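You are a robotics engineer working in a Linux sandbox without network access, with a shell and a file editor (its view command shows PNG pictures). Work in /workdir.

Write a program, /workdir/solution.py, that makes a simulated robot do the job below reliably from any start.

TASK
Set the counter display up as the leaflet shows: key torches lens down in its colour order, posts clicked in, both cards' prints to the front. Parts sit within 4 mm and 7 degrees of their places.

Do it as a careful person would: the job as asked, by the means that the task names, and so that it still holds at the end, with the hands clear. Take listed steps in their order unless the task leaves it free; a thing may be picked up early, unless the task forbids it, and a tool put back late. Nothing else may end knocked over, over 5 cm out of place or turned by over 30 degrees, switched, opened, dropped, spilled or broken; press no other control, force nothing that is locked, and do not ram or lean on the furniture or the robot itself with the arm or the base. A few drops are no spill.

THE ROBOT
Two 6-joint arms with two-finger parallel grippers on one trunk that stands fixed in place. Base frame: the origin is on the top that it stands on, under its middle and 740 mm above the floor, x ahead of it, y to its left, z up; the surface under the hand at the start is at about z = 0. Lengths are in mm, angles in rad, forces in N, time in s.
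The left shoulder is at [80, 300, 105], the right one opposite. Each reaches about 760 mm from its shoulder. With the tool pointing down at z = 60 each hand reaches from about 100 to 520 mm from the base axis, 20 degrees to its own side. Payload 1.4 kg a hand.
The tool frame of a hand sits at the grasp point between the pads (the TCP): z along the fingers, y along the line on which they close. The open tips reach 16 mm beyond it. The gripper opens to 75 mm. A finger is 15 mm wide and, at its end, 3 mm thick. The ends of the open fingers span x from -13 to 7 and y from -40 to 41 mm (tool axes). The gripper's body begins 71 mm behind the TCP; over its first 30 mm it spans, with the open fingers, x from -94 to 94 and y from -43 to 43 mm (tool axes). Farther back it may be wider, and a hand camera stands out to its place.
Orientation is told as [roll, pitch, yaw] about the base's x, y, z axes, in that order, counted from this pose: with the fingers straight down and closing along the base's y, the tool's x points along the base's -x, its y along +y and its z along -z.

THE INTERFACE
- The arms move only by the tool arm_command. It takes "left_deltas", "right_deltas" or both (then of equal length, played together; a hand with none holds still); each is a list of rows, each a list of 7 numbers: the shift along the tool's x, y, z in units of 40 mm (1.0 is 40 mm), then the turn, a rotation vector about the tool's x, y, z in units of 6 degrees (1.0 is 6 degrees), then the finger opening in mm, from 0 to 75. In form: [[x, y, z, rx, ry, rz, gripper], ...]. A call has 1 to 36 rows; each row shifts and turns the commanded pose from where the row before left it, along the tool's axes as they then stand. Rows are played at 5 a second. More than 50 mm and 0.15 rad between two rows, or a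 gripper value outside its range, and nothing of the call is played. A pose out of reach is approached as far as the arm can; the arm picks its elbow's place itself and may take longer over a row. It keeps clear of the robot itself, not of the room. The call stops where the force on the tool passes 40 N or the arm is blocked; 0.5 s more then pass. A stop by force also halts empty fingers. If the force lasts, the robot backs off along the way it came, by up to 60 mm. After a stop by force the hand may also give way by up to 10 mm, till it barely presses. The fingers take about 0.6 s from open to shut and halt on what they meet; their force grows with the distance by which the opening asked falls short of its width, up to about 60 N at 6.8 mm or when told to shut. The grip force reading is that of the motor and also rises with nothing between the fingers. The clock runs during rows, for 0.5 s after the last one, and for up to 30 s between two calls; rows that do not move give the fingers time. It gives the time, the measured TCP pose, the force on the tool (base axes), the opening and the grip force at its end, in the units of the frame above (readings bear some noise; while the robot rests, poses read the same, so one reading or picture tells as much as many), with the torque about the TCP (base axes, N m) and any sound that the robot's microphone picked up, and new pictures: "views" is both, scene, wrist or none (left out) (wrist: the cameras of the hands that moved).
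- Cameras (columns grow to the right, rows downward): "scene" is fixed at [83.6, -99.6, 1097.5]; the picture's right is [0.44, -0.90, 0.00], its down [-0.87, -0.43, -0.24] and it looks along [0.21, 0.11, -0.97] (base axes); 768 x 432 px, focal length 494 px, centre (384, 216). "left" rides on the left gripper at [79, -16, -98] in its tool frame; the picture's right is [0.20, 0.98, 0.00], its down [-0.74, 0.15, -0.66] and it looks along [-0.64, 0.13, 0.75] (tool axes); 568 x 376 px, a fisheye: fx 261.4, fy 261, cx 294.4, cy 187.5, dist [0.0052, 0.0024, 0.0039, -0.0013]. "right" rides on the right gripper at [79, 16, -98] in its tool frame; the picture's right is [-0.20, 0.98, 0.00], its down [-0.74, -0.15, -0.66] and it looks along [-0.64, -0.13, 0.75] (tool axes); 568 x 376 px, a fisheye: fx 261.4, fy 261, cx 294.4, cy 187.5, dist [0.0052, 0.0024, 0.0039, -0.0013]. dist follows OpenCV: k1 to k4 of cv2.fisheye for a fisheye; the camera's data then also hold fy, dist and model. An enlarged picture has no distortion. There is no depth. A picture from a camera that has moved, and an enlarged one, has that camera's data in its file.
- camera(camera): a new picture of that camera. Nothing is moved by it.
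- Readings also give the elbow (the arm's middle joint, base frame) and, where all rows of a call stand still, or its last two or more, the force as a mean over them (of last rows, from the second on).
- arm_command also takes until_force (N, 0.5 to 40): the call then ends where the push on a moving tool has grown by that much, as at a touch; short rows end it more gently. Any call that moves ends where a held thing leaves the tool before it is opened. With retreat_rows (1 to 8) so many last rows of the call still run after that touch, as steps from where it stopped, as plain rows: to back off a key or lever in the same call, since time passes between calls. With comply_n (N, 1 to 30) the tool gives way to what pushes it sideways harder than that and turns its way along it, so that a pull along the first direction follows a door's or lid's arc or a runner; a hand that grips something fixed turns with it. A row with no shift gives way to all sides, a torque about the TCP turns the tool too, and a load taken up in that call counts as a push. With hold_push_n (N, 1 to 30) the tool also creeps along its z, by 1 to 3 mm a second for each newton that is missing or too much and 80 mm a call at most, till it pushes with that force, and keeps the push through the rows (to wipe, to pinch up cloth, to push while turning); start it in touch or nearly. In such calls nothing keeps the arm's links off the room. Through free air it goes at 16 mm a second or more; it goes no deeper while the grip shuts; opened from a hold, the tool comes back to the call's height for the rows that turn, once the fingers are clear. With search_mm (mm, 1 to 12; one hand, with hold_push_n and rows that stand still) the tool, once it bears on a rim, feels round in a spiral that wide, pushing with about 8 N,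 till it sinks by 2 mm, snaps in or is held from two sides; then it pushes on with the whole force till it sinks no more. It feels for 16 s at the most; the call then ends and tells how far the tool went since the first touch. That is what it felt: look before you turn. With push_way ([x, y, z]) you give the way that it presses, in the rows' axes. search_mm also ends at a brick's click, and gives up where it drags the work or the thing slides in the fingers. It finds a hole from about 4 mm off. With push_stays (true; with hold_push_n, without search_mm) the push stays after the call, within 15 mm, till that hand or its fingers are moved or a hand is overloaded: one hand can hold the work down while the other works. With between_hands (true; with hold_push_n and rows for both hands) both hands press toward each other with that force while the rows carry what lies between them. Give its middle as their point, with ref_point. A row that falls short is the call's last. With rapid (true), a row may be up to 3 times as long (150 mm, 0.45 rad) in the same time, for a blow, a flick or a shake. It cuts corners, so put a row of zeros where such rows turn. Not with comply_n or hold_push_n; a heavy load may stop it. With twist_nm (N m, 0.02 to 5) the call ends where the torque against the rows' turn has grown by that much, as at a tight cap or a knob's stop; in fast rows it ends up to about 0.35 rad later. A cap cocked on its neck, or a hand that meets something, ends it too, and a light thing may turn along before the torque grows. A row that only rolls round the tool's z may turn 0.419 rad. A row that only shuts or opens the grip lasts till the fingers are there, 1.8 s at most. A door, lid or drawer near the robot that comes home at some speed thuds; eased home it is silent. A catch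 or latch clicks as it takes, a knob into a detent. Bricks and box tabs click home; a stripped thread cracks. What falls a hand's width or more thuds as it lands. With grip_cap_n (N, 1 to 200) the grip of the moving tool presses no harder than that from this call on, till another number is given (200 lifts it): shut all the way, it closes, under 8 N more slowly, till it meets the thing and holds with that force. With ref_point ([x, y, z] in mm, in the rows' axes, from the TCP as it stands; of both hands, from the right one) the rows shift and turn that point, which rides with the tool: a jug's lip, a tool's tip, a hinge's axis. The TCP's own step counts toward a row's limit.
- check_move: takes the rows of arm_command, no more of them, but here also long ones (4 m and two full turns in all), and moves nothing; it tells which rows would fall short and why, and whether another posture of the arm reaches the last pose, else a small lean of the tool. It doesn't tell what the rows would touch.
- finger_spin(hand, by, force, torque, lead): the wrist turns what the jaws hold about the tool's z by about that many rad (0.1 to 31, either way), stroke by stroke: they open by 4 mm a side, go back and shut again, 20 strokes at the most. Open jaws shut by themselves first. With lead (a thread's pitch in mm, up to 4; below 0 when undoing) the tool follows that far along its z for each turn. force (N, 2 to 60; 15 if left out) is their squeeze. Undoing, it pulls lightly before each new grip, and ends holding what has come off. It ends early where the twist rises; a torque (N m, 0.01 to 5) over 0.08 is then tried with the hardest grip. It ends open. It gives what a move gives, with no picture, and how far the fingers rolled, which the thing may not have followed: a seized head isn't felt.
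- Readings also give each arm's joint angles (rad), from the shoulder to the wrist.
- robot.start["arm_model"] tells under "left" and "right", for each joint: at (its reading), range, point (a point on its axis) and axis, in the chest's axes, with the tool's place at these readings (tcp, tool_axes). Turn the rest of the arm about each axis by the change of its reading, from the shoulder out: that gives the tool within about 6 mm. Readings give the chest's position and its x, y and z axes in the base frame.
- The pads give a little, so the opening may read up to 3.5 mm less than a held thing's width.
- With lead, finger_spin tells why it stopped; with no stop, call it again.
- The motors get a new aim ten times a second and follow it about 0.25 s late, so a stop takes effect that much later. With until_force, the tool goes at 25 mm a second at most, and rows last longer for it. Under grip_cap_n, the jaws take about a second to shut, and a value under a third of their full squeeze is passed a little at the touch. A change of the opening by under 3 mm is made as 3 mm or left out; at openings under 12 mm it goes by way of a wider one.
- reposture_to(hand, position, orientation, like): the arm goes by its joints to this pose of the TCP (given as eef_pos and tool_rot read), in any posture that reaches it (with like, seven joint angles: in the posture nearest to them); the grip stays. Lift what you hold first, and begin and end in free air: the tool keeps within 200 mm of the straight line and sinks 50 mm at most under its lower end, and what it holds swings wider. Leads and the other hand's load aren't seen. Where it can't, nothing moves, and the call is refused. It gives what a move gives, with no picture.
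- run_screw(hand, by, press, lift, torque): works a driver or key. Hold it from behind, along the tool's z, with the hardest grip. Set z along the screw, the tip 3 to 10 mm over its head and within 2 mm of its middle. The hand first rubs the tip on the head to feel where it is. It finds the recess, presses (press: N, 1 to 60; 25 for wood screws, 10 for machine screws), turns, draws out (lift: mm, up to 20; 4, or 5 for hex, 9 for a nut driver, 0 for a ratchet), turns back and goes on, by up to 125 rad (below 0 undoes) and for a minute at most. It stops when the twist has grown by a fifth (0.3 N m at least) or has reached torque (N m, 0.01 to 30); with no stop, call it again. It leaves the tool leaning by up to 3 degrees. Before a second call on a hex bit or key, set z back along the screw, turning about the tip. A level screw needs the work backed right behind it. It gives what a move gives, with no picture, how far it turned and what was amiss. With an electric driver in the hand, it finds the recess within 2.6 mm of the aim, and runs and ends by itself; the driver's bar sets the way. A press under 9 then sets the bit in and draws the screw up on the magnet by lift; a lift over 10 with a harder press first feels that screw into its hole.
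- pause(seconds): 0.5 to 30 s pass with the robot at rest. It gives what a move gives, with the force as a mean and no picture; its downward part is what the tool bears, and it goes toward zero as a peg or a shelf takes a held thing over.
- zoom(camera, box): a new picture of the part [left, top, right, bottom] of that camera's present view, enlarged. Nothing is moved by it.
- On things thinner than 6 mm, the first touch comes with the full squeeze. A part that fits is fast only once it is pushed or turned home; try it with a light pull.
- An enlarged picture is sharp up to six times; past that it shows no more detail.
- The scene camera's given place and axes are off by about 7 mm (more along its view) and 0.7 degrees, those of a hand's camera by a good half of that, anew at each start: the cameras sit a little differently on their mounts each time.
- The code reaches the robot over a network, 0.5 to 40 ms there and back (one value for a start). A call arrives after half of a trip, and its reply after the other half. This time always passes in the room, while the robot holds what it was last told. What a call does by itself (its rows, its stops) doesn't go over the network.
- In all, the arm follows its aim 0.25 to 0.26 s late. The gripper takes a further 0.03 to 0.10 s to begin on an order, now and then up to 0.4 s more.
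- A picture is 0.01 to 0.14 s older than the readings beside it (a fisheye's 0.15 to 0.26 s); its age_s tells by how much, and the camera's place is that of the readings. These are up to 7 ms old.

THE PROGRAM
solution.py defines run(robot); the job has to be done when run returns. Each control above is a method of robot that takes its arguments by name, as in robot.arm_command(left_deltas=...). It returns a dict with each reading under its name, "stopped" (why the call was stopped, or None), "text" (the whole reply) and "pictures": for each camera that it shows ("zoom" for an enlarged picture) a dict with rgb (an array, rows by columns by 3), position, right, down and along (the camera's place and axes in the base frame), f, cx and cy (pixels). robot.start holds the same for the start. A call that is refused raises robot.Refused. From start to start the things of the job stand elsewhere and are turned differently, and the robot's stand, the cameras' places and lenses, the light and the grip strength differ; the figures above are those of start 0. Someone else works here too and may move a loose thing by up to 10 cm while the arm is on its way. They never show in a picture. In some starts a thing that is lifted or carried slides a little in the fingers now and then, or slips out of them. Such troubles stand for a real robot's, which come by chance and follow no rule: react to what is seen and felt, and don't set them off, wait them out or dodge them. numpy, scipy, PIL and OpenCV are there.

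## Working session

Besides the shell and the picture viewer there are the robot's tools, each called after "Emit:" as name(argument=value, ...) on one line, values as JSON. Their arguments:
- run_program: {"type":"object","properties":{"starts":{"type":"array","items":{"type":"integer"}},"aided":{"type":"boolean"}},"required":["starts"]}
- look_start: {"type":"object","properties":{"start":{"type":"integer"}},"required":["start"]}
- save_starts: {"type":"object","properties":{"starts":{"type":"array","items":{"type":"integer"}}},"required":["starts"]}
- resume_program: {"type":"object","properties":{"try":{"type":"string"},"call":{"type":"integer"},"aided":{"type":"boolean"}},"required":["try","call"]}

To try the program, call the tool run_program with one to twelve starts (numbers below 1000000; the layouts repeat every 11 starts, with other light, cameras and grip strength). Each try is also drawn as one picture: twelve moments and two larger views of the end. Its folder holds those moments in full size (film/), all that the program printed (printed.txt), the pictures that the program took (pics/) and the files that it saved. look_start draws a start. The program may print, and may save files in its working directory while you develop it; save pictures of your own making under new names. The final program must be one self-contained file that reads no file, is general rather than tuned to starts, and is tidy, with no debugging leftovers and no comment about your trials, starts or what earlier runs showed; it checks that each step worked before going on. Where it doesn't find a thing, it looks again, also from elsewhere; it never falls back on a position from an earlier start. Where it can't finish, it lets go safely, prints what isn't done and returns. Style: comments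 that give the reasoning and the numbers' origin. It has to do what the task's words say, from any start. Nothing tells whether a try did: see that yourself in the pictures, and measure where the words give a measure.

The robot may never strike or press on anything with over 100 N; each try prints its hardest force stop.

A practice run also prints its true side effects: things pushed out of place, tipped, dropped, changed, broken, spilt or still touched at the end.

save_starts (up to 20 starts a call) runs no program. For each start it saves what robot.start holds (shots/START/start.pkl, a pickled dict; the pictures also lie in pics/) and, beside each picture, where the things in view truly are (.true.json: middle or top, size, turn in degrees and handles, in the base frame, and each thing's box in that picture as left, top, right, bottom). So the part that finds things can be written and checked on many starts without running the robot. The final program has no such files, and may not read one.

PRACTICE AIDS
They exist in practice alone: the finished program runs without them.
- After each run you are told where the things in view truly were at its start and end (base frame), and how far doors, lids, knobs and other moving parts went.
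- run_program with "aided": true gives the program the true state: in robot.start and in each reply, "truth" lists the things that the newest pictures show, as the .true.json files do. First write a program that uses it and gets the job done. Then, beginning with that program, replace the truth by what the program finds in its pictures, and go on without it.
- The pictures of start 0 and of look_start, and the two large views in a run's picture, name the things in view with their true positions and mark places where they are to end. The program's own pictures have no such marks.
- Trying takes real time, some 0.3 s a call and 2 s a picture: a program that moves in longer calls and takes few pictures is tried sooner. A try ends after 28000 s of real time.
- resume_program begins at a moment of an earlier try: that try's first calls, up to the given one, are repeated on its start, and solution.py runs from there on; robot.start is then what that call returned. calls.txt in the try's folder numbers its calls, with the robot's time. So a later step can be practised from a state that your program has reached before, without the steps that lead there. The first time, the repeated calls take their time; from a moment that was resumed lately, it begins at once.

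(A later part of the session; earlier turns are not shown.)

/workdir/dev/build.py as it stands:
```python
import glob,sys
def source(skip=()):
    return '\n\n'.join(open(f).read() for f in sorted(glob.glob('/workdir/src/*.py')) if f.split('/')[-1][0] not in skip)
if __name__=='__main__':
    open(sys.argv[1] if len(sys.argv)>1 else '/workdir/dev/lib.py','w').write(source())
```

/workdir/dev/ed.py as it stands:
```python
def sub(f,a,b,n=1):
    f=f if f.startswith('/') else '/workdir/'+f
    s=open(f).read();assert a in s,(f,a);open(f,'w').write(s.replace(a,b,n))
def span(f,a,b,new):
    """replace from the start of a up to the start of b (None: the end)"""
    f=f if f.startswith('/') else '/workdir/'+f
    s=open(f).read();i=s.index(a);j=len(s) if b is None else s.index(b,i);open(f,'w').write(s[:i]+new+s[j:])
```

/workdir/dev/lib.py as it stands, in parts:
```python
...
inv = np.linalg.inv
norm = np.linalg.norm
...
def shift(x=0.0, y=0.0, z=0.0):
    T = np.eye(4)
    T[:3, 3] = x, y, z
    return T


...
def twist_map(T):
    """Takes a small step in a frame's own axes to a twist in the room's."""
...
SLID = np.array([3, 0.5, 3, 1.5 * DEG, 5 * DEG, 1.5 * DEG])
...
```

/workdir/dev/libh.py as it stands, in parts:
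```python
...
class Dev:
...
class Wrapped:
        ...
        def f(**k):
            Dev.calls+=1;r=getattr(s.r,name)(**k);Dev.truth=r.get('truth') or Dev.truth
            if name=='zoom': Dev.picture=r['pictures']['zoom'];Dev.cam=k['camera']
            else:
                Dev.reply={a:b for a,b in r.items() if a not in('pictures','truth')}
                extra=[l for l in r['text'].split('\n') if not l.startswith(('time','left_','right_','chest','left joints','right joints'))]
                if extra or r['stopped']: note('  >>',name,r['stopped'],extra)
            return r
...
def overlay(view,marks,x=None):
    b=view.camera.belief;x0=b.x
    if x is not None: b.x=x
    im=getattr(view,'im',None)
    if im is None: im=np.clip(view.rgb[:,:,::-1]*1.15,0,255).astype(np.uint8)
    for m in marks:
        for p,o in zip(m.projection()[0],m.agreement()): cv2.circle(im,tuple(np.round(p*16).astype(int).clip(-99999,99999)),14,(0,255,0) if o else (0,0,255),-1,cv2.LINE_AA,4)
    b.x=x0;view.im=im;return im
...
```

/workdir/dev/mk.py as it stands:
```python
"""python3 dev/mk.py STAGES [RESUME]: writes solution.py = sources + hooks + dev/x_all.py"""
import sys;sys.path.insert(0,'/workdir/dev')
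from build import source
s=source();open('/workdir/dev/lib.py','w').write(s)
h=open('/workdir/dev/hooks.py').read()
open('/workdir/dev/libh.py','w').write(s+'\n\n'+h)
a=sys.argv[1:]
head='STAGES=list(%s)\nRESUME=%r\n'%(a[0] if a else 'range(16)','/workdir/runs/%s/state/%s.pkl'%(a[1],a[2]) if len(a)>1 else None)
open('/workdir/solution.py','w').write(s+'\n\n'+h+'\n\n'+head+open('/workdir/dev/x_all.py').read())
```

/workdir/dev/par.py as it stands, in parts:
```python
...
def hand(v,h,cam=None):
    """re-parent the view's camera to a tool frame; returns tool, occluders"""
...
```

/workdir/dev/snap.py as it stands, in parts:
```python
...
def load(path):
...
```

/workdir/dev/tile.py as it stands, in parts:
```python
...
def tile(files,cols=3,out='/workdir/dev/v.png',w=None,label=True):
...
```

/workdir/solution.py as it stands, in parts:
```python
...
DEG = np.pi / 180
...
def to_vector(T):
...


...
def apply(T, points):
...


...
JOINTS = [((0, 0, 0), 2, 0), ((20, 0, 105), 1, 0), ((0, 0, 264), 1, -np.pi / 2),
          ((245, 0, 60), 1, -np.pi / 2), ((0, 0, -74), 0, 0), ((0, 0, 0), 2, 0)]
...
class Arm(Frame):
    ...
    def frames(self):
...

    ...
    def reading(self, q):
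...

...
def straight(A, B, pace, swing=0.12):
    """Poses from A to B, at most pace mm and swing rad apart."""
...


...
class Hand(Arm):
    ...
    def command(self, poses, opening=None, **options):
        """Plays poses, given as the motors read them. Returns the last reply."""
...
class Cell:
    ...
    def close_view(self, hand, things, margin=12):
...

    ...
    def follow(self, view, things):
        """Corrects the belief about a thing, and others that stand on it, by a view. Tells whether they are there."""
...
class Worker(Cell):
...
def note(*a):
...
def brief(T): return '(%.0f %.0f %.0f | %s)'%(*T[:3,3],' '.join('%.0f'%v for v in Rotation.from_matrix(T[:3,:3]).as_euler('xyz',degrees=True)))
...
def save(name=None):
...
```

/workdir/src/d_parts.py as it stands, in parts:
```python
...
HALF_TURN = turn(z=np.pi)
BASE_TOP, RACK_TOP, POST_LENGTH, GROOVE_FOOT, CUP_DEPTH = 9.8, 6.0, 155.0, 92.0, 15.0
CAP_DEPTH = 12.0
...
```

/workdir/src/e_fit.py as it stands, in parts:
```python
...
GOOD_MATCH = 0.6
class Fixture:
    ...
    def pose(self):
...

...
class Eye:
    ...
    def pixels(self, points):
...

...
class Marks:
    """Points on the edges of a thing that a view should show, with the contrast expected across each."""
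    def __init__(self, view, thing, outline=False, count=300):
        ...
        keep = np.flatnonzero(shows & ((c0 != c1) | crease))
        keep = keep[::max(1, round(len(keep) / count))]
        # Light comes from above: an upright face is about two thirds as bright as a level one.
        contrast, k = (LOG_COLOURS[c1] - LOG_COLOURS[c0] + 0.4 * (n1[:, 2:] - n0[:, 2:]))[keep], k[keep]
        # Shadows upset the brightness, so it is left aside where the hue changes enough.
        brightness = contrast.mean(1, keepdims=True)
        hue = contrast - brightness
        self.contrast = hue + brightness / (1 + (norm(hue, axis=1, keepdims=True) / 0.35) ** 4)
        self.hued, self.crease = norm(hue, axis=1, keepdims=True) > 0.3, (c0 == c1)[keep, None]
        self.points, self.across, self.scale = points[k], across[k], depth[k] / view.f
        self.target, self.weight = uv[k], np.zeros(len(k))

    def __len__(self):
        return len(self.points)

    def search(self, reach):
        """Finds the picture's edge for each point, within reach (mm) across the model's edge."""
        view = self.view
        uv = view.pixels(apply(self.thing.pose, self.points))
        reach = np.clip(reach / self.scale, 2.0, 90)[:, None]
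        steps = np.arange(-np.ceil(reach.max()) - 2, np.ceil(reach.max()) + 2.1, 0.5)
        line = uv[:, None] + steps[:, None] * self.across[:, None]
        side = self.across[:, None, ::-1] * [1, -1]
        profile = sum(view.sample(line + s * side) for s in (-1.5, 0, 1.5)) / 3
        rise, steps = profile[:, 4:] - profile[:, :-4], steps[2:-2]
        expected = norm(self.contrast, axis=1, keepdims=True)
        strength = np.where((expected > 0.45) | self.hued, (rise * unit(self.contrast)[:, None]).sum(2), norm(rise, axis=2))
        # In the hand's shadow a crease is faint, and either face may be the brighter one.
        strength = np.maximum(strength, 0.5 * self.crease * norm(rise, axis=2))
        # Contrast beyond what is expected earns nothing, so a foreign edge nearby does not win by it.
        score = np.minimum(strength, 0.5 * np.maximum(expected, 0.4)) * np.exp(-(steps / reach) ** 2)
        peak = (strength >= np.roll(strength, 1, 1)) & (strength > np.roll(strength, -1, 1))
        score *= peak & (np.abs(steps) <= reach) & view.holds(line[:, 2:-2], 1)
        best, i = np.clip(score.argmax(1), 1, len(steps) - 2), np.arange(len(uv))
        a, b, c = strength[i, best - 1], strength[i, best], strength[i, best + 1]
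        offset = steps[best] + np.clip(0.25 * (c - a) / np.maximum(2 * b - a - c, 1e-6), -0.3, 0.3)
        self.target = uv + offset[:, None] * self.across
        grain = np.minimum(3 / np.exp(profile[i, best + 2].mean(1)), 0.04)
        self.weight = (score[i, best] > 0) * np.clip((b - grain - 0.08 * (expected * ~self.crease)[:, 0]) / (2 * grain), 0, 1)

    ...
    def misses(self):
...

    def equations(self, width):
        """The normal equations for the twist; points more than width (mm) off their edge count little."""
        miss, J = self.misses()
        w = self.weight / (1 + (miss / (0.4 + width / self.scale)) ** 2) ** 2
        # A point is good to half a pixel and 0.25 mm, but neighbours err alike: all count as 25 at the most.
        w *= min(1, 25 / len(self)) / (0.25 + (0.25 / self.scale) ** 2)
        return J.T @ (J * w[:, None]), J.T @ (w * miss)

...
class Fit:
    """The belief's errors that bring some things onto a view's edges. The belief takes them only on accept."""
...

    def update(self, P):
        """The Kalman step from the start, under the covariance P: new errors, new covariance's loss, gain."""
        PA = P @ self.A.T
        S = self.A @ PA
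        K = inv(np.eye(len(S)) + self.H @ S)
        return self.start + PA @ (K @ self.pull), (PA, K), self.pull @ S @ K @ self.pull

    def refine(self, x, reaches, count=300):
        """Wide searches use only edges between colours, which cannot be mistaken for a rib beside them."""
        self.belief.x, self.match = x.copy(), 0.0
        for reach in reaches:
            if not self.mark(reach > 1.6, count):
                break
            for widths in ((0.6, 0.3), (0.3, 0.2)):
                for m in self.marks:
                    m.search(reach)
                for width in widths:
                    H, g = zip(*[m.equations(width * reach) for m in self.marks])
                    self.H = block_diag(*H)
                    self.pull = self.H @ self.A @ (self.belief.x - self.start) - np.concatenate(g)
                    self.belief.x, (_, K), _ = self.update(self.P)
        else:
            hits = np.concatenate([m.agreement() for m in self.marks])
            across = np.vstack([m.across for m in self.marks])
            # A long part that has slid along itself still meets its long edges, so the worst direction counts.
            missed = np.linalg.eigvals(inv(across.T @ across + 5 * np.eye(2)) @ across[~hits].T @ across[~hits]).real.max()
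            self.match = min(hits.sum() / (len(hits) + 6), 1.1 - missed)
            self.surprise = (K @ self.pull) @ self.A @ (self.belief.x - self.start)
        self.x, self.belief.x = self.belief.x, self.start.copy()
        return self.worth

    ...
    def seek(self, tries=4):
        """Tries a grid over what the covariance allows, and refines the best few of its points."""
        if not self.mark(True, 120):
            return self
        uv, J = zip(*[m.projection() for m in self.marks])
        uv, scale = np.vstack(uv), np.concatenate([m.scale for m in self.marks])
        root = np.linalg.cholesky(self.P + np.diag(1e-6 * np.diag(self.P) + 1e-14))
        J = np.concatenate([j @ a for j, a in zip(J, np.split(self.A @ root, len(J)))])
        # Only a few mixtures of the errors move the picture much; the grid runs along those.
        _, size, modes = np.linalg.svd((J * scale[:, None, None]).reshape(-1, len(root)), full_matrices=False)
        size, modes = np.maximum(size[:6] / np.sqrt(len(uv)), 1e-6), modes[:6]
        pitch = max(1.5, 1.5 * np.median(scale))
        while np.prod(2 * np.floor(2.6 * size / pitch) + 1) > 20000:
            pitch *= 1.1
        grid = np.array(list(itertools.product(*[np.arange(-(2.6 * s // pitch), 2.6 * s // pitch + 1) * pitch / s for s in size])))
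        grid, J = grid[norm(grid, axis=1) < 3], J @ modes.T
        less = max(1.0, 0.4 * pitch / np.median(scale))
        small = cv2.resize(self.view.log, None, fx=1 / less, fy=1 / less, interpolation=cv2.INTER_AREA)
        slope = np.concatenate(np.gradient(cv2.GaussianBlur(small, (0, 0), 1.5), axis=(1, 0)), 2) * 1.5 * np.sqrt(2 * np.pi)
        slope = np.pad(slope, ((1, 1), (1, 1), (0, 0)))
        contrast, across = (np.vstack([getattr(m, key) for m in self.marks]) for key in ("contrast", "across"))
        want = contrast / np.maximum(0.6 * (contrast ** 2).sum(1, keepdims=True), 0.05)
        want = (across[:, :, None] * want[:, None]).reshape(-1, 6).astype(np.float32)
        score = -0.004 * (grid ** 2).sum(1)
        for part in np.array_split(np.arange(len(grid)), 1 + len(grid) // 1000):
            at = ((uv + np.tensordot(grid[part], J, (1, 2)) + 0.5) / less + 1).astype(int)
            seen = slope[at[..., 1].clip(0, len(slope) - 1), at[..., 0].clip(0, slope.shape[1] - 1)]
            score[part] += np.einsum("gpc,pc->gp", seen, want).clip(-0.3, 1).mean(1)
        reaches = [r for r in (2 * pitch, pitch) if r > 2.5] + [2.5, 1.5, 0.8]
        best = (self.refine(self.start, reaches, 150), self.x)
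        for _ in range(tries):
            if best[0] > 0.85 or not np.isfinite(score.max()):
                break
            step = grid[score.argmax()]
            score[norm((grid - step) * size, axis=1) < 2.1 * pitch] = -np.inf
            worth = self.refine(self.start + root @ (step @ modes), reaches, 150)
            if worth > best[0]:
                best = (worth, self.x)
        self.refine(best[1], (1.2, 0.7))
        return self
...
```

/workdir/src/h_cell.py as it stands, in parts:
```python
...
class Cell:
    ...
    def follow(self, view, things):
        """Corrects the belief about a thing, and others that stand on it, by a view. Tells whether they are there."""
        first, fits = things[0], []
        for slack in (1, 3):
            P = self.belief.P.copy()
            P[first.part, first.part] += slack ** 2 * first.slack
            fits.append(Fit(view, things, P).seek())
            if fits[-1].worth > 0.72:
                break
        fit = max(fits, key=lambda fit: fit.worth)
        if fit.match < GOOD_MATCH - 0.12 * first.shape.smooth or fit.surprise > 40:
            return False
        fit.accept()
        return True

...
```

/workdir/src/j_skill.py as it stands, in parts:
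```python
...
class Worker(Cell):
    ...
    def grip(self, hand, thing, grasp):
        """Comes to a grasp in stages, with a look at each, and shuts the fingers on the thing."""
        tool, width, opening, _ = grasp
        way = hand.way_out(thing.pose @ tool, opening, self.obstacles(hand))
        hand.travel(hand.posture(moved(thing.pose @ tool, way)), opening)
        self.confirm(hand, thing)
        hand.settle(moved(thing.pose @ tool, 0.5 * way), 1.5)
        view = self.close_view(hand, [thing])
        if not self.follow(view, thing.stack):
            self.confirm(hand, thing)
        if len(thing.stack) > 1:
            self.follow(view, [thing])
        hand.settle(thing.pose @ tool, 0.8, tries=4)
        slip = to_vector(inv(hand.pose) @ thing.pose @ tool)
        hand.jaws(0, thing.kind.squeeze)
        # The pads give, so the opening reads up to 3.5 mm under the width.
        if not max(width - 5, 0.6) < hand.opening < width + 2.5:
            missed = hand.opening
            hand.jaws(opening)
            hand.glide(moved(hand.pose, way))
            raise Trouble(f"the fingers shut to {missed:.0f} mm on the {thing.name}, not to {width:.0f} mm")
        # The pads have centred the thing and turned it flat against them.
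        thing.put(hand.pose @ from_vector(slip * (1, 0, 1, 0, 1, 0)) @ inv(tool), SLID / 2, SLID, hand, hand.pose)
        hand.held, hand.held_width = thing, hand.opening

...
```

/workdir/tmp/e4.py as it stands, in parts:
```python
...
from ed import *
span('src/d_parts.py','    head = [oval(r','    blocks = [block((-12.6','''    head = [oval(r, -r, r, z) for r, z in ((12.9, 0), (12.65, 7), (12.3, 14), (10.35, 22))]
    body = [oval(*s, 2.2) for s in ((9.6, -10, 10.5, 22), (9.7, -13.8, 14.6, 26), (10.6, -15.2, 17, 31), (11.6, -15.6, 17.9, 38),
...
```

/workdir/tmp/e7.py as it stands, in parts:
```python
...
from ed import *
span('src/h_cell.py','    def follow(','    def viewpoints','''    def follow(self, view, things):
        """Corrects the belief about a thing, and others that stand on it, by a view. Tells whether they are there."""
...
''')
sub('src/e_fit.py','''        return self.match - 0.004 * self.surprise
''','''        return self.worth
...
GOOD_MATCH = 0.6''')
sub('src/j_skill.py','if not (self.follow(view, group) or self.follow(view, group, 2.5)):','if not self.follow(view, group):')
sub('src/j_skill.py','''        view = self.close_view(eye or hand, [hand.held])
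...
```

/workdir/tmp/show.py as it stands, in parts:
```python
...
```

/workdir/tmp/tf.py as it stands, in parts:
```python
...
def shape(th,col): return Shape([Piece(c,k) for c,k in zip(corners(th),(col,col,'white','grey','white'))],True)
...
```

```bash
cd /workdir && cat tmp/fe.py dev/ed.py; cat src/a_geom.py | sed -n 1,110p
```

```text
"""true / false tracking matches over saved views"""
import sys;sys.path.insert(0,'/workdir/dev')
from snap import *
Dev.quiet=True
out={};r=np.random.default_rng(0)
for spec in sys.argv[1:]:
    run,a,b,st=spec.split(':');log=open('/workdir/runs/%s/log.txt'%run).read()
    for n in range(int(a),int(b),int(st)):
        names=set(re.findall(r'\[%d c\d+ \d+s\]   fit \w+ ([a-z ]+?)(\+*) match'%n,log))
        if not names: continue
        c,v=load('/workdir/runs/%s/snap/%03d.pkl'%(run,n))
        for nm,plus in sorted(names):
            cand=[t for t in c.things if t.name==nm and t.known]
            if not cand: continue
            t=min(cand,key=lambda t:norm(v.pixels(t.centre)-v.size/2)+norm(t.centre-v.camera.pose[:3,3]))
            g=[m for m in c.group(t) if not m.shape.smooth or m is t] if plus else [t]
            P=c.belief.P.copy();P[t.part,t.part]+=t.slack
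            f=Fit(v,g,P).seek();home=t.home
            d=level(r.uniform(0,360))*r.uniform(22,40)
            T=moved(t.pose,d);t.home=T if t.parent is None else inv(t.parent.pose)@T
            f2=Fit(v,g,P).seek();x0=c.belief.x;c.belief.x=f2.x;off=t.centre.copy();t.home=home;c.belief.x=f.x;off=norm(off-t.centre);c.belief.x=x0
            out.setdefault(nm.split()[-1]+'+'*bool(plus)+('@'+('hand' if isinstance(t.parent,Arm) else 'seat') if t.parent else ''),[]).append((n,f.match,f2.match if off>4 else 0))
for k,v in sorted(out.items()):
    v=np.array(v);o=np.argsort(v[:,1])
    print('%-12s n%3d true med %.2f low'%(k,len(v),np.median(v[:,1])),' '.join('%d:%.2f'%tuple(x[:2]) for x in v[o[:4]]),'| false',' '.join('%d:%.2f'%(x[0],x[2]) for x in v[np.argsort(-v[:,2])[:3]]))
def sub(f,a,b,n=1):
    f=f if f.startswith('/') else '/workdir/'+f
    s=open(f).read();assert a in s,(f,a);open(f,'w').write(s.replace(a,b,n))
def span(f,a,b,new):
    """replace from the start of a up to the start of b (None: the end)"""
    f=f if f.startswith('/') else '/workdir/'+f
    s=open(f).read();i=s.index(a);j=len(s) if b is None else s.index(b,i);open(f,'w').write(s[:i]+new+s[j:])
import itertools

import cv2
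import numpy as np
from scipy import ndimage
from scipy.linalg import block_diag
from scipy.sparse.csgraph import dijkstra
from scipy.spatial import ConvexHull
from scipy.spatial.transform import Rotation

# ----------------------------------------------------------------------------
# Poses (4 x 4 matrices; mm and rad) and solids
# ----------------------------------------------------------------------------
DEG = np.pi / 180
X, Y, Z = np.eye(3)
inv = np.linalg.inv
norm = np.linalg.norm


class Trouble(Exception):
    """A step did not work out; the message tells what was seen or felt."""


class NoWay(Trouble):
    """No free and reachable motion was found; nothing has moved."""


def shift(x=0.0, y=0.0, z=0.0):
    T = np.eye(4)
    T[:3, 3] = x, y, z
    return T


def turn(x=0.0, y=0.0, z=0.0):
    """Rotation by the vector (x, y, z)."""
    T = np.eye(4)
    T[:3, :3] = cv2.Rodrigues(np.array([x, y, z], float))[0]
    return T


def spin(axis, angle):
    """Rotations about axis 0, 1 or 2, for an array of angles."""
    T = np.zeros(np.shape(angle) + (4, 4))
    i, j = (axis + 1) % 3, (axis + 2) % 3
    T[..., axis, axis] = T[..., 3, 3] = 1
    T[..., i, i] = T[..., j, j] = np.cos(angle)
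    T[..., j, i] = np.sin(angle)
    T[..., i, j] = -T[..., j, i]
    return T


def moved(T, by):
    """The poses T, shifted in the room's axes."""
    T = T + np.zeros(np.shape(by)[:-1] + (1, 1))
    T[..., :3, 3] += by
    return T


def on_table(x, y, yaw):
    return moved(spin(2, yaw), np.stack([x, y, 0 * x], -1))


def yaw_of(T):
    return np.arctan2(T[..., 1, 0], T[..., 0, 0])


def from_vector(d):
    T = turn(*d[3:])
    T[:3, 3] = d[:3]
    return T


def to_vector(T):
    return np.r_[T[:3, 3], Rotation.from_matrix(T[:3, :3]).as_rotvec()]


def from_axes(y, z, at):
    """The poses with these y and z axes and origins."""
    y, z, at = np.broadcast_arrays(y, z, at)
    T = np.zeros(y.shape[:-1] + (4, 4))
    T[..., :3, :] = np.stack([np.cross(y, z), y, z, at], -1)
    T[..., 3, 3] = 1
    return T


def between(A, B, t):
    """The pose a part t of the way from A to B, on a straight line."""
    return A @ from_vector(t * to_vector(inv(A) @ B))


def apart(A, B):
    """Distance and angle between two poses."""
    d = to_vector(inv(A) @ B)
    return norm(d[:3]), norm(d[3:])


def apply(T, points):
    points = np.asarray(points, float)
    return points @ np.swapaxes(T[..., :3, :3], -1, -2) + (T[..., :3, 3] if points.ndim == 1 else T[..., None, :3, 3])


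def unit(v):
    return v / np.maximum(norm(v, axis=-1, keepdims=True), 1e-12)


def twist_map(T):
    """Takes a small step in a frame's own axes to a twist in the room's."""
    R, (x, y, z) = T[:3, :3], T[:3, 3]
    M = np.zeros((6, 6))
    M[:3, :3] = M[3:, 3:] = R
```

```bash
cd /workdir && cd tmp && OMP_NUM_THREADS=1 python3 fe.py 014_start0:10:60:2 017_start0:120:205:2 > a.txt; cd .. && python3 - <<'E'
import sys;sys.path.insert(0,'dev')
from ed import *
sub('src/d_parts.py','155.0, 92.0, 15.0','155.0, 85.0, 15.0')
sub('src/e_fit.py','''        self.target, self.weight = uv[k], np.zeros(len(k))
''','''        self.target, self.weight = uv[k], np.zeros(len(k))
        # Points that alone fix some motion, like the few on a post's end, have more say than those on a long edge.
        size = norm(np.ptp(shape.box, axis=0)) / 2
        J = self.misses()[1] * self.scale[:, None] @ twist_map(T @ shift(*shape.centre)) / np.repeat([1, size], 3)
        leverage = (J @ inv(J.T @ J + np.eye(6)) * J).sum(1)
        self.say = 0.4 + 0.6 * len(k) * leverage / (leverage.sum() + 1e-9)
''')
sub('src/e_fit.py','w *= min(1, 25 / len(self)) / (0.25','w *= np.minimum(1, 25 * self.say / len(self)) / (0.25')
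sub('src/e_fit.py','''            across = np.vstack([m.across for m in self.marks])
''','''            across, say = (np.concatenate([getattr(m, key) for m in self.marks]) for key in ("across", "say"))
''')
sub('src/e_fit.py','min(hits.sum() / (len(hits) + 6), 1.1 - missed)','min(say @ hits / (len(hits) + 6), 1.1 - missed)')
sub('src/e_fit.py','''contrast, across = (np.vstack([getattr(m, key) for m in self.marks]) for key in ("contrast", "across"))''','''contrast, across, say = (np.concatenate([getattr(m, key) for m in self.marks]) for key in ("contrast", "across", "say"))''')
sub('src/e_fit.py','.clip(-0.3, 1).mean(1)','.clip(-0.3, 1) @ say / len(say)')
E
python3 dev/mk.py; cd tmp;  OMP_NUM_THREADS=1 python3 fe.py 014_start0:10:60:2 017_start0:120:205:2 > b.txt; cat a.txt; echo; cat b.txt;  OMP_NUM_THREADS=1 python3 show.py 017_start0 post 183 184 185 186 187 188 189 190 191 193 197 200
```

```text
base         n 13 true med 0.86 low 202:0.00 200:0.00 198:0.00 196:0.00 | false 58:0.62 48:0.50 186:0.42
base+        n 17 true med 0.86 low 174:0.68 144:0.72 178:0.77 180:0.77 | false 130:0.47 132:0.47 166:0.46
leaflet      n  2 true med 0.68 low 38:0.67 36:0.69 | false 38:0.32 36:0.21
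post@hand    n  8 true med 0.81 low 186:0.76 188:0.77 184:0.77 196:0.80 | false 198:0.37 196:0.37 194:0.31
post@seat    n  3 true med 0.84 low 192:0.74 204:0.84 190:0.87 | false 204:0.33 192:0.07 190:0.07
rack+        n  2 true med 0.77 low 192:0.73 182:0.80 | false 182:0.29 192:0.24
step         n  2 true med 0.86 low 42:0.84 54:0.88 | false 42:0.56 54:0.15
step@hand    n  5 true med 0.88 low 44:0.82 48:0.88 50:0.88 46:0.89 | false 58:0.38 50:0.36 46:0.33
step@seat    n  1 true med 0.86 low 52:0.86 | false 52:0.34
torch        n  9 true med 0.91 low 168:0.85 26:0.86 28:0.91 24:0.91 | false 24:0.86 26:0.23 152:0.14
torch@hand   n 22 true med 0.81 low 128:0.50 130:0.52 132:0.52 134:0.53 | false 162:0.36 154:0.33 176:0.25
torch@seat   n  4 true med 0.81 low 180:0.74 166:0.76 136:0.86 150:0.93 | false 180:0.47 166:0.08 136:0.00

base         n 13 true med 0.85 low 202:0.00 200:0.00 198:0.00 196:0.00 | false 58:0.50 200:0.38 188:0.38
base+        n 17 true med 0.87 low 174:0.71 144:0.74 180:0.75 178:0.77 | false 130:0.47 128:0.46 132:0.44
leaflet      n  2 true med 0.76 low 38:0.73 36:0.79 | false 38:0.32 36:0.24
post@hand    n  8 true med 0.82 low 188:0.67 198:0.74 184:0.80 186:0.81 | false 198:0.42 196:0.38 194:0.37
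post@seat    n  3 true med 0.84 low 192:0.79 204:0.84 190:0.97 | false 204:0.36 192:0.09 190:0.07
rack+        n  2 true med 0.82 low 182:0.82 192:0.83 | false 182:0.37 192:0.30
step         n  2 true med 0.87 low 42:0.84 54:0.89 | false 42:0.53 54:0.15
step@hand    n  5 true med 0.87 low 44:0.82 46:0.85 48:0.87 50:0.89 | false 48:0.40 50:0.38 44:0.36
step@seat    n  1 true med 0.88 low 52:0.88 | false 52:0.29
torch        n  9 true med 0.92 low 168:0.84 24:0.88 26:0.88 32:0.91 | false 24:0.87 26:0.20 34:0.13
torch@hand   n 22 true med 0.77 low 134:0.50 128:0.50 132:0.51 130:0.52 | false 162:0.38 154:0.34 176:0.32
torch@seat   n  4 true med 0.76 low 180:0.72 166:0.72 136:0.79 150:0.92 | false 180:0.38 166:0.02 136:0.01
183 0.92 2.3
184 0.80 1.1
185 0.85 0.6
186 0.81 1.8
187 0.95 1.5
188 0.67 0.1
189 0.68 0.7
190 0.97 0.6
191 0.97 0.4
193 0.79 0.2
197 0.86 2.6
200 0.93 1.6
```

View /workdir/dev/v.png

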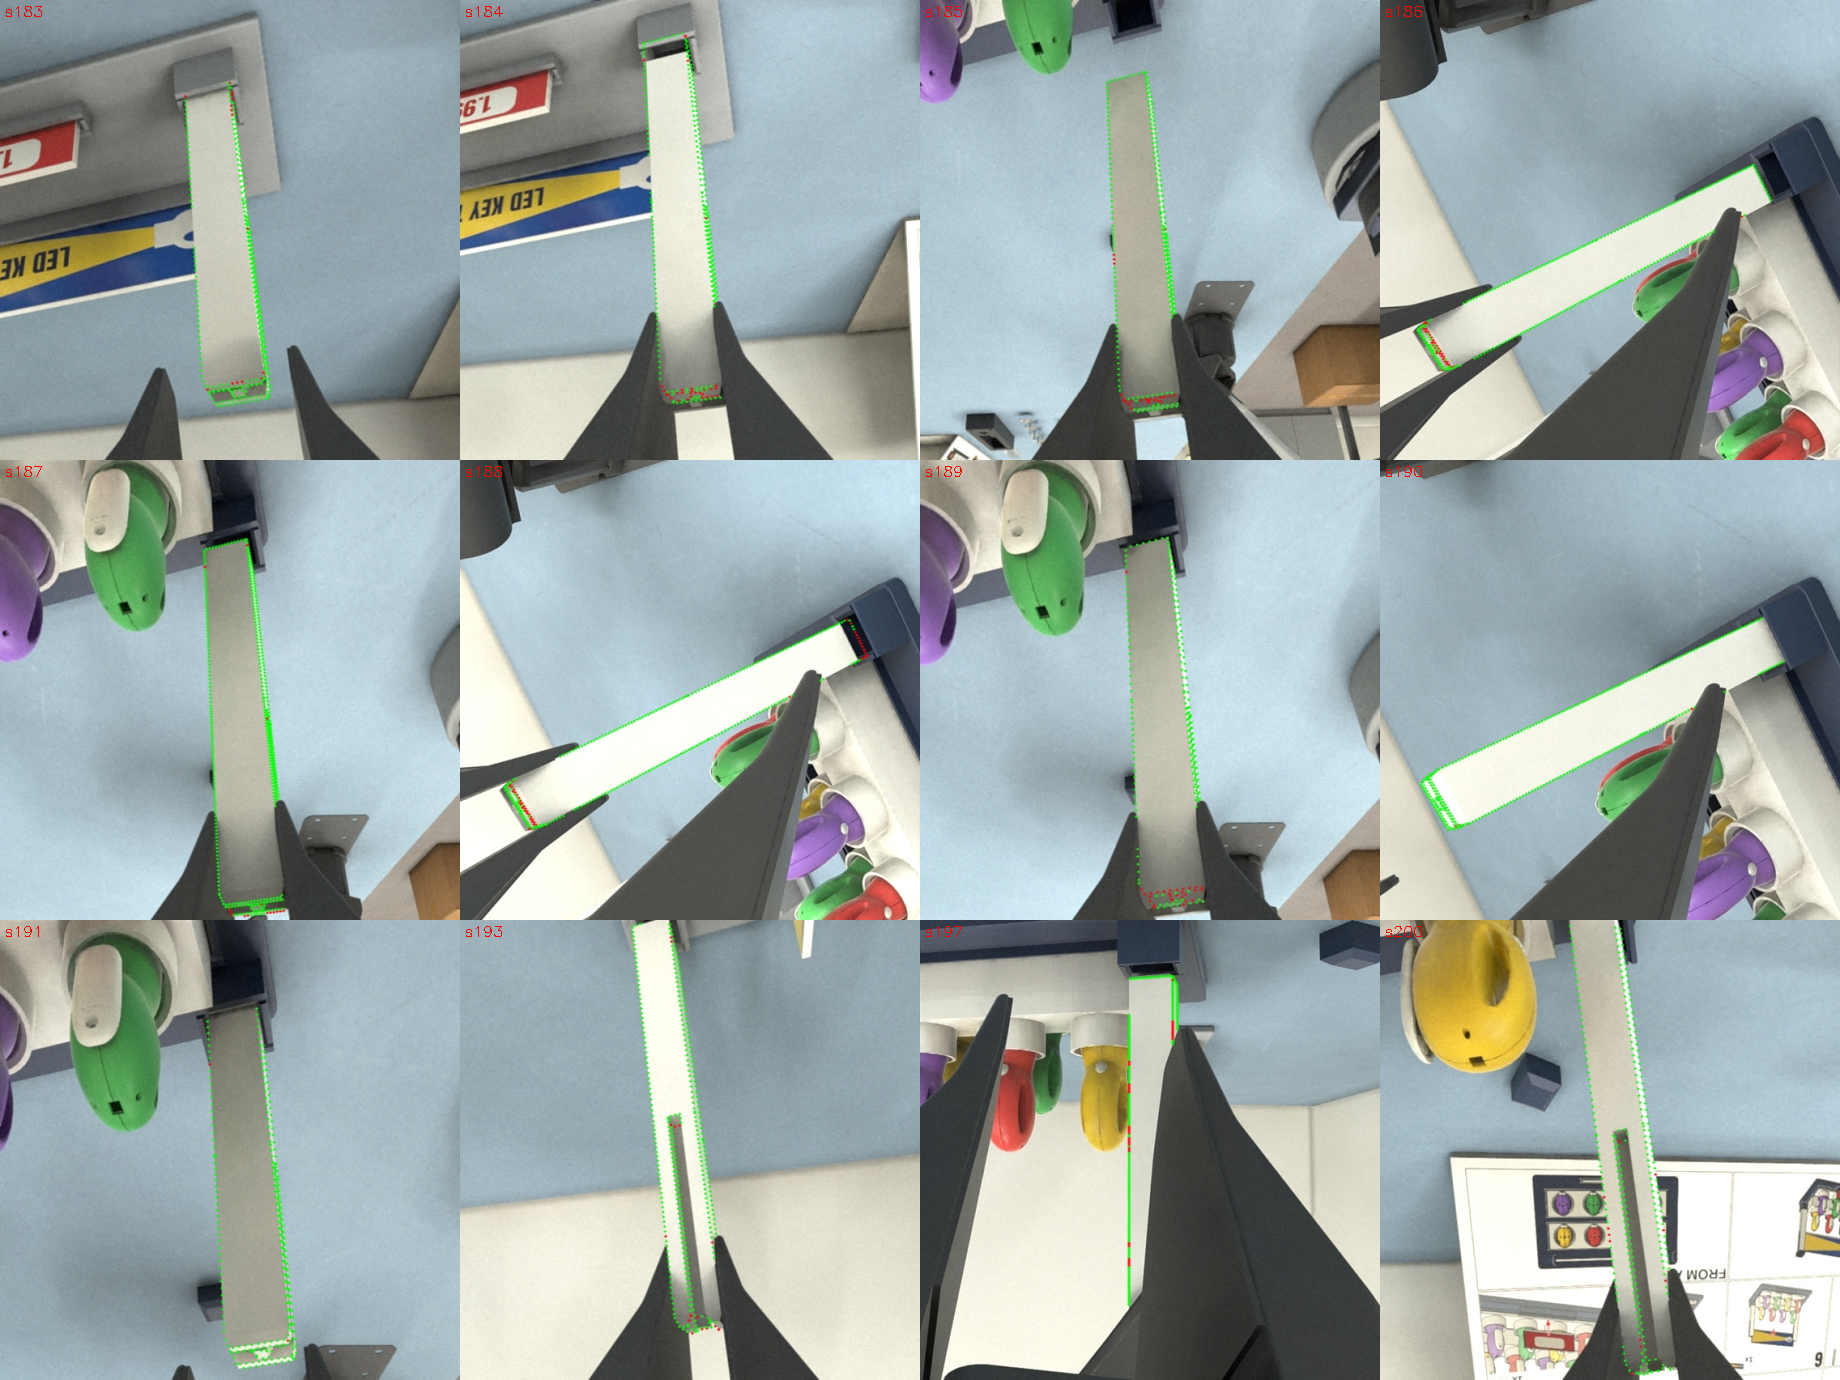

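```bash
cd /workdir/tmp && cat > st.py <<'E'
"""st.py RUN NAME n: overlays of the start pose and of fits under several slacks"""
import sys;sys.path.insert(0,'/workdir/dev')
from snap import *
Dev.quiet=True;run,nm=sys.argv[1:3];fs=[]
for n in map(int,sys.argv[3:]):
    c,v=load('/workdir/runs/%s/snap/%03d.pkl'%(run,n))
    t=min([t for t in c.things if nm in t.name and t.known],key=lambda t:norm(v.pixels(t.centre)-v.size/2)+norm(t.centre-v.camera.pose[:3,3])-1000*isinstance(t.parent,Arm))
    m=Marks(v,t);m.search(.8);v.im=None;fs.append('look/s%03d_s.jpg'%n);cv2.imwrite(fs[-1],overlay(v,[m]))
    for s in (0,1):
        P=c.belief.P.copy();P[t.part,t.part]+=s*s*t.slack;f=Fit(v,[t],P).seek();print(n,s,'%.2f %.1f'%(f.match,f.surprise),f.x[t.part]*[1,1,1,57,57,57])
        v.im=None;fs.append('look/s%03d_%d.jpg'%(n,s));cv2.imwrite(fs[-1],overlay(v,f.marks,f.x))
os.system('python3 /workdir/dev/tile.py 3 %d '%(640)+' '.join(fs))
E
OMP_NUM_THREADS=1 python3 st.py 017_start0 post 184 193
```

```text
184 0 0.82 4.1 [-1.95 -7.15 -1.54 -3.11  0.69  0.18]
184 1 0.80 1.1 [-1.91 -7.05 -1.78 -3.32  0.65  0.26]
193 0 0.76 0.5 [-0.47 -0.86  0.55 -0.36  0.08 -0.06]
193 1 0.79 0.2 [-0.55 -0.87  0.7  -0.4  -0.05 -0.13]
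```

View /workdir/dev/v.png

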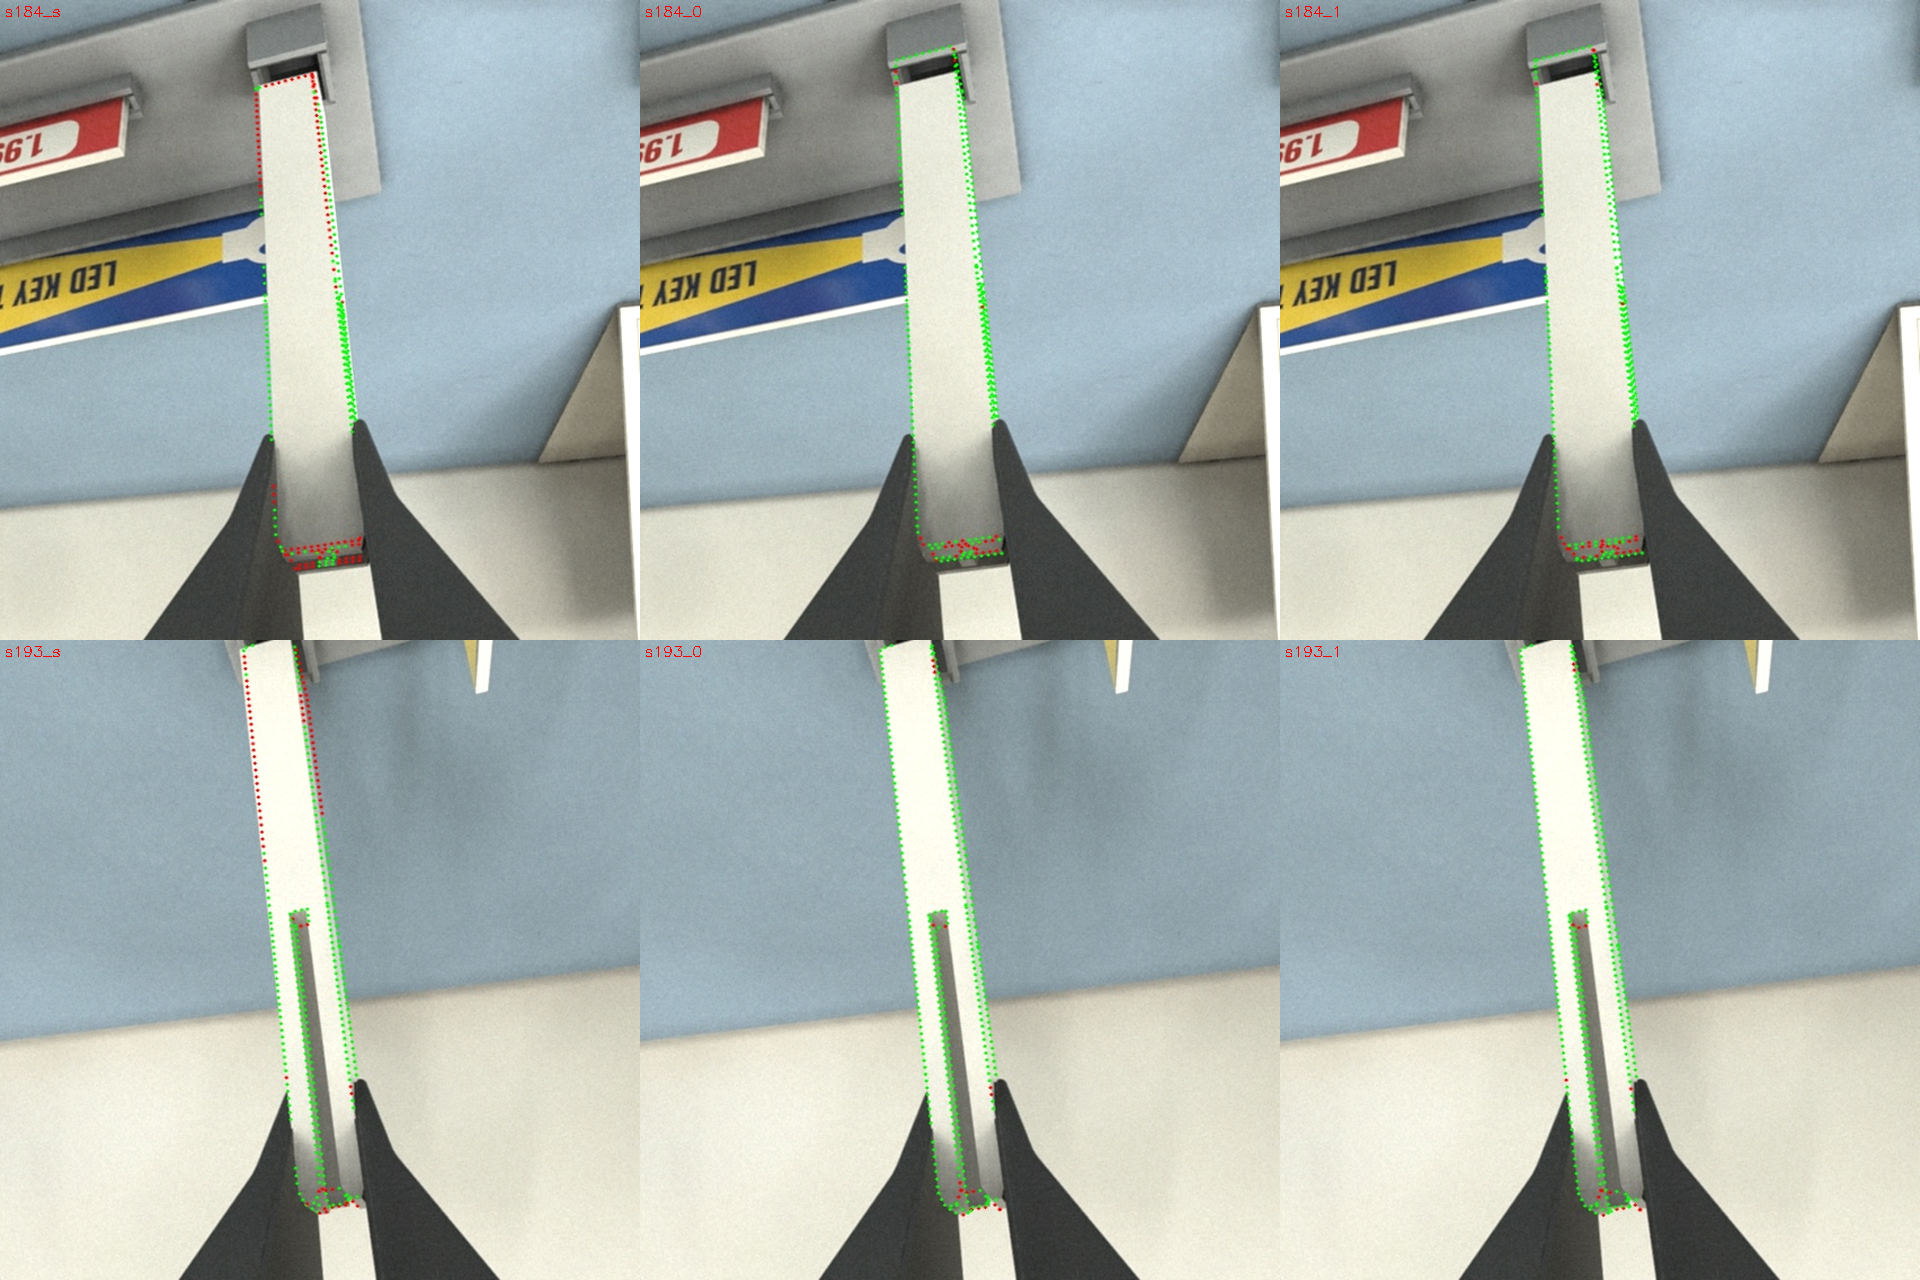

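```bash
cd /workdir && python3 - <<'E'
import sys;sys.path.insert(0,'dev')
from ed import *
sub('src/e_fit.py','(expected > 0.45) | self.hued','(expected > 0.6) | self.hued')
E
python3 dev/mk.py; cd tmp;  OMP_NUM_THREADS=1 python3 fe.py 014_start0:10:60:2 017_start0:120:205:2 > b.txt &  OMP_NUM_THREADS=1 python3 /workdir/tmp/show.py 017_start0 post 183 184 185 186 187 188 189 190 191 193 197 200; wait; cat /workdir/tmp/b.txt
```

```text
183 0.91 2.2
184 0.93 0.5
185 0.86 0.6
186 0.80 1.2
187 0.95 1.5
188 0.76 0.8
189 0.93 1.1
190 0.98 0.7
191 0.97 0.4
193 0.94 0.2
197 0.86 2.6
200 0.93 1.6
base         n 13 true med 0.86 low 202:0.00 200:0.00 198:0.00 196:0.00 | false 200:0.55 58:0.54 48:0.48
base+        n 17 true med 0.86 low 174:0.71 144:0.75 180:0.75 178:0.76 | false 130:0.47 128:0.47 166:0.44
leaflet      n  2 true med 0.76 low 38:0.73 36:0.79 | false 38:0.32 36:0.24
post@hand    n  8 true med 0.88 low 188:0.76 186:0.80 196:0.82 198:0.86 | false 198:0.42 196:0.40 194:0.34
post@seat    n  3 true med 0.90 low 204:0.85 192:0.90 190:0.98 | false 204:0.36 190:0.20 192:0.11
rack+        n  2 true med 0.85 low 182:0.82 192:0.88 | false 182:0.38 192:0.27
step         n  2 true med 0.87 low 42:0.85 54:0.89 | false 42:0.49 54:0.15
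step@hand    n  5 true med 0.87 low 44:0.81 50:0.86 46:0.87 48:0.89 | false 58:0.36 48:0.35 44:0.34
step@seat    n  1 true med 0.87 low 52:0.87 | false 52:0.31
torch        n  9 true med 0.93 low 168:0.85 26:0.88 24:0.88 28:0.92 | false 24:0.87 26:0.21 168:0.15
torch@hand   n 22 true med 0.77 low 134:0.50 128:0.50 132:0.51 130:0.52 | false 162:0.38 154:0.35 176:0.32
torch@seat   n  4 true med 0.76 low 180:0.72 166:0.72 136:0.79 150:0.92 | false 180:0.38 166:0.02 136:0.01
```

```bash
cd /workdir && python3 - <<'E'
import sys;sys.path.insert(0,'dev')
from ed import *
sub('src/e_fit.py','''        self.hued, self.crease = norm(hue, axis=1, keepdims=True) > 0.3, (c0 == c1)[keep, None]
''','''        # A weak contrast, like that of white and the table, may turn round in the hand's shadow.
        self.signed = (norm(hue, axis=1) > 0.3) | (norm(self.contrast, axis=1) > 0.6)
        self.crease = (c0 == c1)[keep, None]
''')
sub('src/e_fit.py','np.where((expected > 0.6) | self.hued,','np.where(self.signed[:, None],')
sub('src/e_fit.py','''contrast, across, say = (np.concatenate([getattr(m, key) for m in self.marks]) for key in ("contrast", "across", "say"))''','''contrast, across, say, signed = map(self.gathered, ("contrast", "across", "say", "signed"))''')
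sub('src/e_fit.py','''across, say = (np.concatenate([getattr(m, key) for m in self.marks]) for key in ("across", "say"))''','''across, say = self.gathered("across"), self.gathered("say")''')
sub('src/e_fit.py','''np.concatenate([m.scale for m in self.marks])''','''self.gathered("scale")''')
sub('src/e_fit.py','''            score[part] += np.einsum("gpc,pc->gp", seen, want).clip(-0.3, 1) @ say / len(say)
''','''            met = np.einsum("gpc,pc->gp", seen, want)
            score[part] += np.where(signed, met, np.abs(met)).clip(-0.3, 1) @ say / len(say)
''')
sub('src/e_fit.py','''    def update(self, P):''','''    def gathered(self, name):
        return np.concatenate([getattr(m, name) for m in self.marks])

    def update(self, P):''')
sub('src/e_fit.py','best[0] > 0.85 or','best[0] > 0.88 or')
span('src/h_cell.py','''        first, fits = things[0], []''','''        if fit.match < GOOD_MATCH - 0.12''','''        first, fits = things[0], []
        # It is sought ever farther off; a farther place has to fit clearly better.
        for slack, enough in ((0, 0.86), (1, 0.72), (3, 0)):
            P = self.belief.P.copy()
            P[first.part, first.part] += slack ** 2 * first.slack
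            fit = Fit(view, things, P).seek(4 if slack else 2)
            fits.append((fit.worth - 0.03 * len(fits), fit))
            if fit.worth > enough - 0.1 * first.shape.smooth:
                break
        fit = max(fits, key=lambda fit: fit[0])[1]
''')
sub('src/j_skill.py','SLID / 2, SLID, hand, hand.pose','SLID / 3, SLID, hand, hand.pose')
E
python3 dev/mk.py; cd tmp;  OMP_NUM_THREADS=1 python3 fe.py 014_start0:10:60:2 017_start0:120:205:2 > b.txt &  OMP_NUM_THREADS=1 python3 /workdir/tmp/show.py 017_start0 post 183 184 185 186 187 188 189 190 191 193 197 200; wait; cat /workdir/tmp/b.txt; grep -n -i "stiff\|kp" -r /workdir/old /workdir/dev/*.py | grep -v "^/workdir/dev/lib" | head
```

```text
183 0.92 2.3
184 0.93 0.5
185 0.92 1.6
186 0.97 2.5
187 0.90 1.9
188 0.97 0.6
189 0.93 1.1
190 0.98 0.7
191 0.97 0.4
193 0.94 0.2
197 0.86 2.6
200 0.93 1.6
base         n 13 true med 0.86 low 202:0.00 200:0.00 198:0.00 196:0.00 | false 200:0.55 58:0.54 48:0.48
base+        n 17 true med 0.86 low 174:0.71 144:0.75 180:0.75 178:0.76 | false 130:0.47 128:0.47 166:0.44
leaflet      n  2 true med 0.72 low 36:0.70 38:0.73 | false 38:0.32 36:0.24
post@hand    n  8 true med 0.92 low 196:0.82 198:0.86 194:0.90 202:0.92 | false 196:0.48 198:0.44 194:0.34
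post@seat    n  3 true med 0.90 low 204:0.87 192:0.90 190:0.98 | false 204:0.36 190:0.17 192:0.17
rack+        n  2 true med 0.85 low 182:0.82 192:0.88 | false 182:0.29 192:0.27
step         n  2 true med 0.88 low 42:0.86 54:0.89 | false 42:0.49 54:0.19
step@hand    n  5 true med 0.89 low 44:0.81 50:0.87 46:0.89 48:0.89 | false 58:0.45 44:0.42 48:0.37
step@seat    n  1 true med 0.89 low 52:0.89 | false 52:0.31
torch        n  9 true med 0.93 low 168:0.85 26:0.88 24:0.91 28:0.92 | false 24:0.85 26:0.21 28:0.13
torch@hand   n 22 true med 0.77 low 134:0.50 128:0.50 132:0.51 130:0.52 | false 162:0.38 154:0.35 176:0.32
torch@seat   n  4 true med 0.76 low 180:0.72 166:0.72 136:0.79 150:0.91 | false 180:0.38 166:0.02 136:0.01
```

```bash
cd /workdir && cat > dev/x_press.py <<'E'
def press_home(self,hand):
    thing=hand.held;save();note('STATE',Dev.calls)
    K=np.array([80,80,80,10,10,10.]);q0=hand.q.copy();T0=hand.pose;p=apply(thing.pose,(0,0,139))
    def jac(p): return np.array([np.r_[np.cross(T[:3,j[1]],p-T[:3,3])/1000,T[:3,j[1]]] for T,j in zip(hand.frames(),JOINTS)])
    for F in (0,4,8,12,16,20,24,28,32):
        q=q0+hand.droop+jac(p)[:,2]*-F/K
        r=hand.command(straight(hand.aim,hand.reading(q),8)+[hand.reading(q)]*2)
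        w=np.r_[r[hand.side+'_contact_force'],r[hand.side+'_wrist_torque']]
        note('F',F,'w',w,'tau',jac(hand.pose[:3,3])@w,'dq',(q-hand.q)*100,'moved',hand.pose[:3,3]-T0[:3,3],to_vector(inv(T0)@hand.pose)[3:]/DEG,'open',hand.opening,r['time'])
        if F in(12,24) or 'click' in r['text']:
            self.follow(self.close_view(self.left,[self.base]),[self.base]);note('base',brief(self.base.pose))
        if 'click' in r['text']: break
    hand.command(straight(hand.aim,hand.reading(hand.q+hand.droop-jac(p)[:,2]*0),8))
    note('after',hand.pose[:3,3]-T0[:3,3],to_vector(inv(T0)@hand.pose)[3:]/DEG)
Worker.press_home=press_home
E
python3 dev/mk.py "[10]" 017_start0 540; cat dev/x_press.py >> solution.py
```

```text
(no output)
```

Emit:
resume_program(try="017_start0", call=540, aided=true)

```text
start 0: the program ran to its end; ended at 715 s after 35 calls; force stops 0; side effects: none; picture: runs/018_start0/film.png
truly, at the start (base frame, mm): display base middle [355.0, -84.0, 15.0], turned 93.0 degrees; low step middle [602.0, -240.0, 12.0], turned 94.0 degrees; key torch middle [373.0, 182.0, 11.0], turned 66.0 degrees; key torch middle [186.0, 28.0, 11.0], turned 61.0 degrees; key torch middle [480.0, 201.0, 11.0], turned 98.0 degrees; key torch middle [259.0, 244.0, 11.0], turned 87.0 degrees; tall step middle [206.0, -347.0, 24.0], turned -81.0 degrees; key torch middle [262.0, 103.0, 11.0], turned 89.0 degrees; key torch middle [394.0, 289.0, 11.0], turned 69.0 degrees; key torch middle [233.0, 332.0, 11.0], turned 88.0 degrees; key torch middle [408.0, 95.0, 11.0], turned 95.0 degrees; post cap middle [479.0, -34.0, 8.0], turned -23.0 degrees; post cap middle [181.0, 134.0, 8.0], turned -72.0 degrees; header card middle [466.0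, -356.0, 36.0], turned -82.0 degrees; price card middle [415.0, -363.0, 23.0], turned -82.0 degrees; display post middle [401.0, -264.0, 84.0], turned -82.0 degrees
truly, at the end (base frame, mm): display base middle [300.0, -96.0, 15.0], turned 17.0 degrees; low step middle [309.0, -123.0, 22.0], turned -163.0 degrees; key torch middle [317.0, -69.0, 74.0], turned 16.0 degrees; key torch middle [286.0, -130.0, 50.0], turned -1.0 degrees; key torch middle [332.0, -116.0, 50.0], turned 18.0 degrees; key torch middle [272.0, -83.0, 74.0], turned 15.0 degrees; tall step middle [294.0, -76.0, 34.0], turned -163.0 degrees; key torch middle [226.0, -97.0, 74.0], turned 15.0 degrees; key torch middle [378.0, -102.0, 50.0], turned 18.0 degrees; key torch middle [316.0, -227.0, 11.0], turned 146.0 degrees; key torch middle [363.0, -55.0, 74.0], turned 16.0 degrees; post cap middle [479.0, -34.0, 8.0], turned -23.0 degrees; post cap middle [181.0, 134.0, 8.0], turned -72.0 degrees; header card middle [466.0, -356.0, 36.0], turned -82.0 degrees; price card middle [415.0, -363.0, 23.0], turned -82.0 degrees; display post middle [186.0, -70.0, 88.0], turned 17.0 degrees
```

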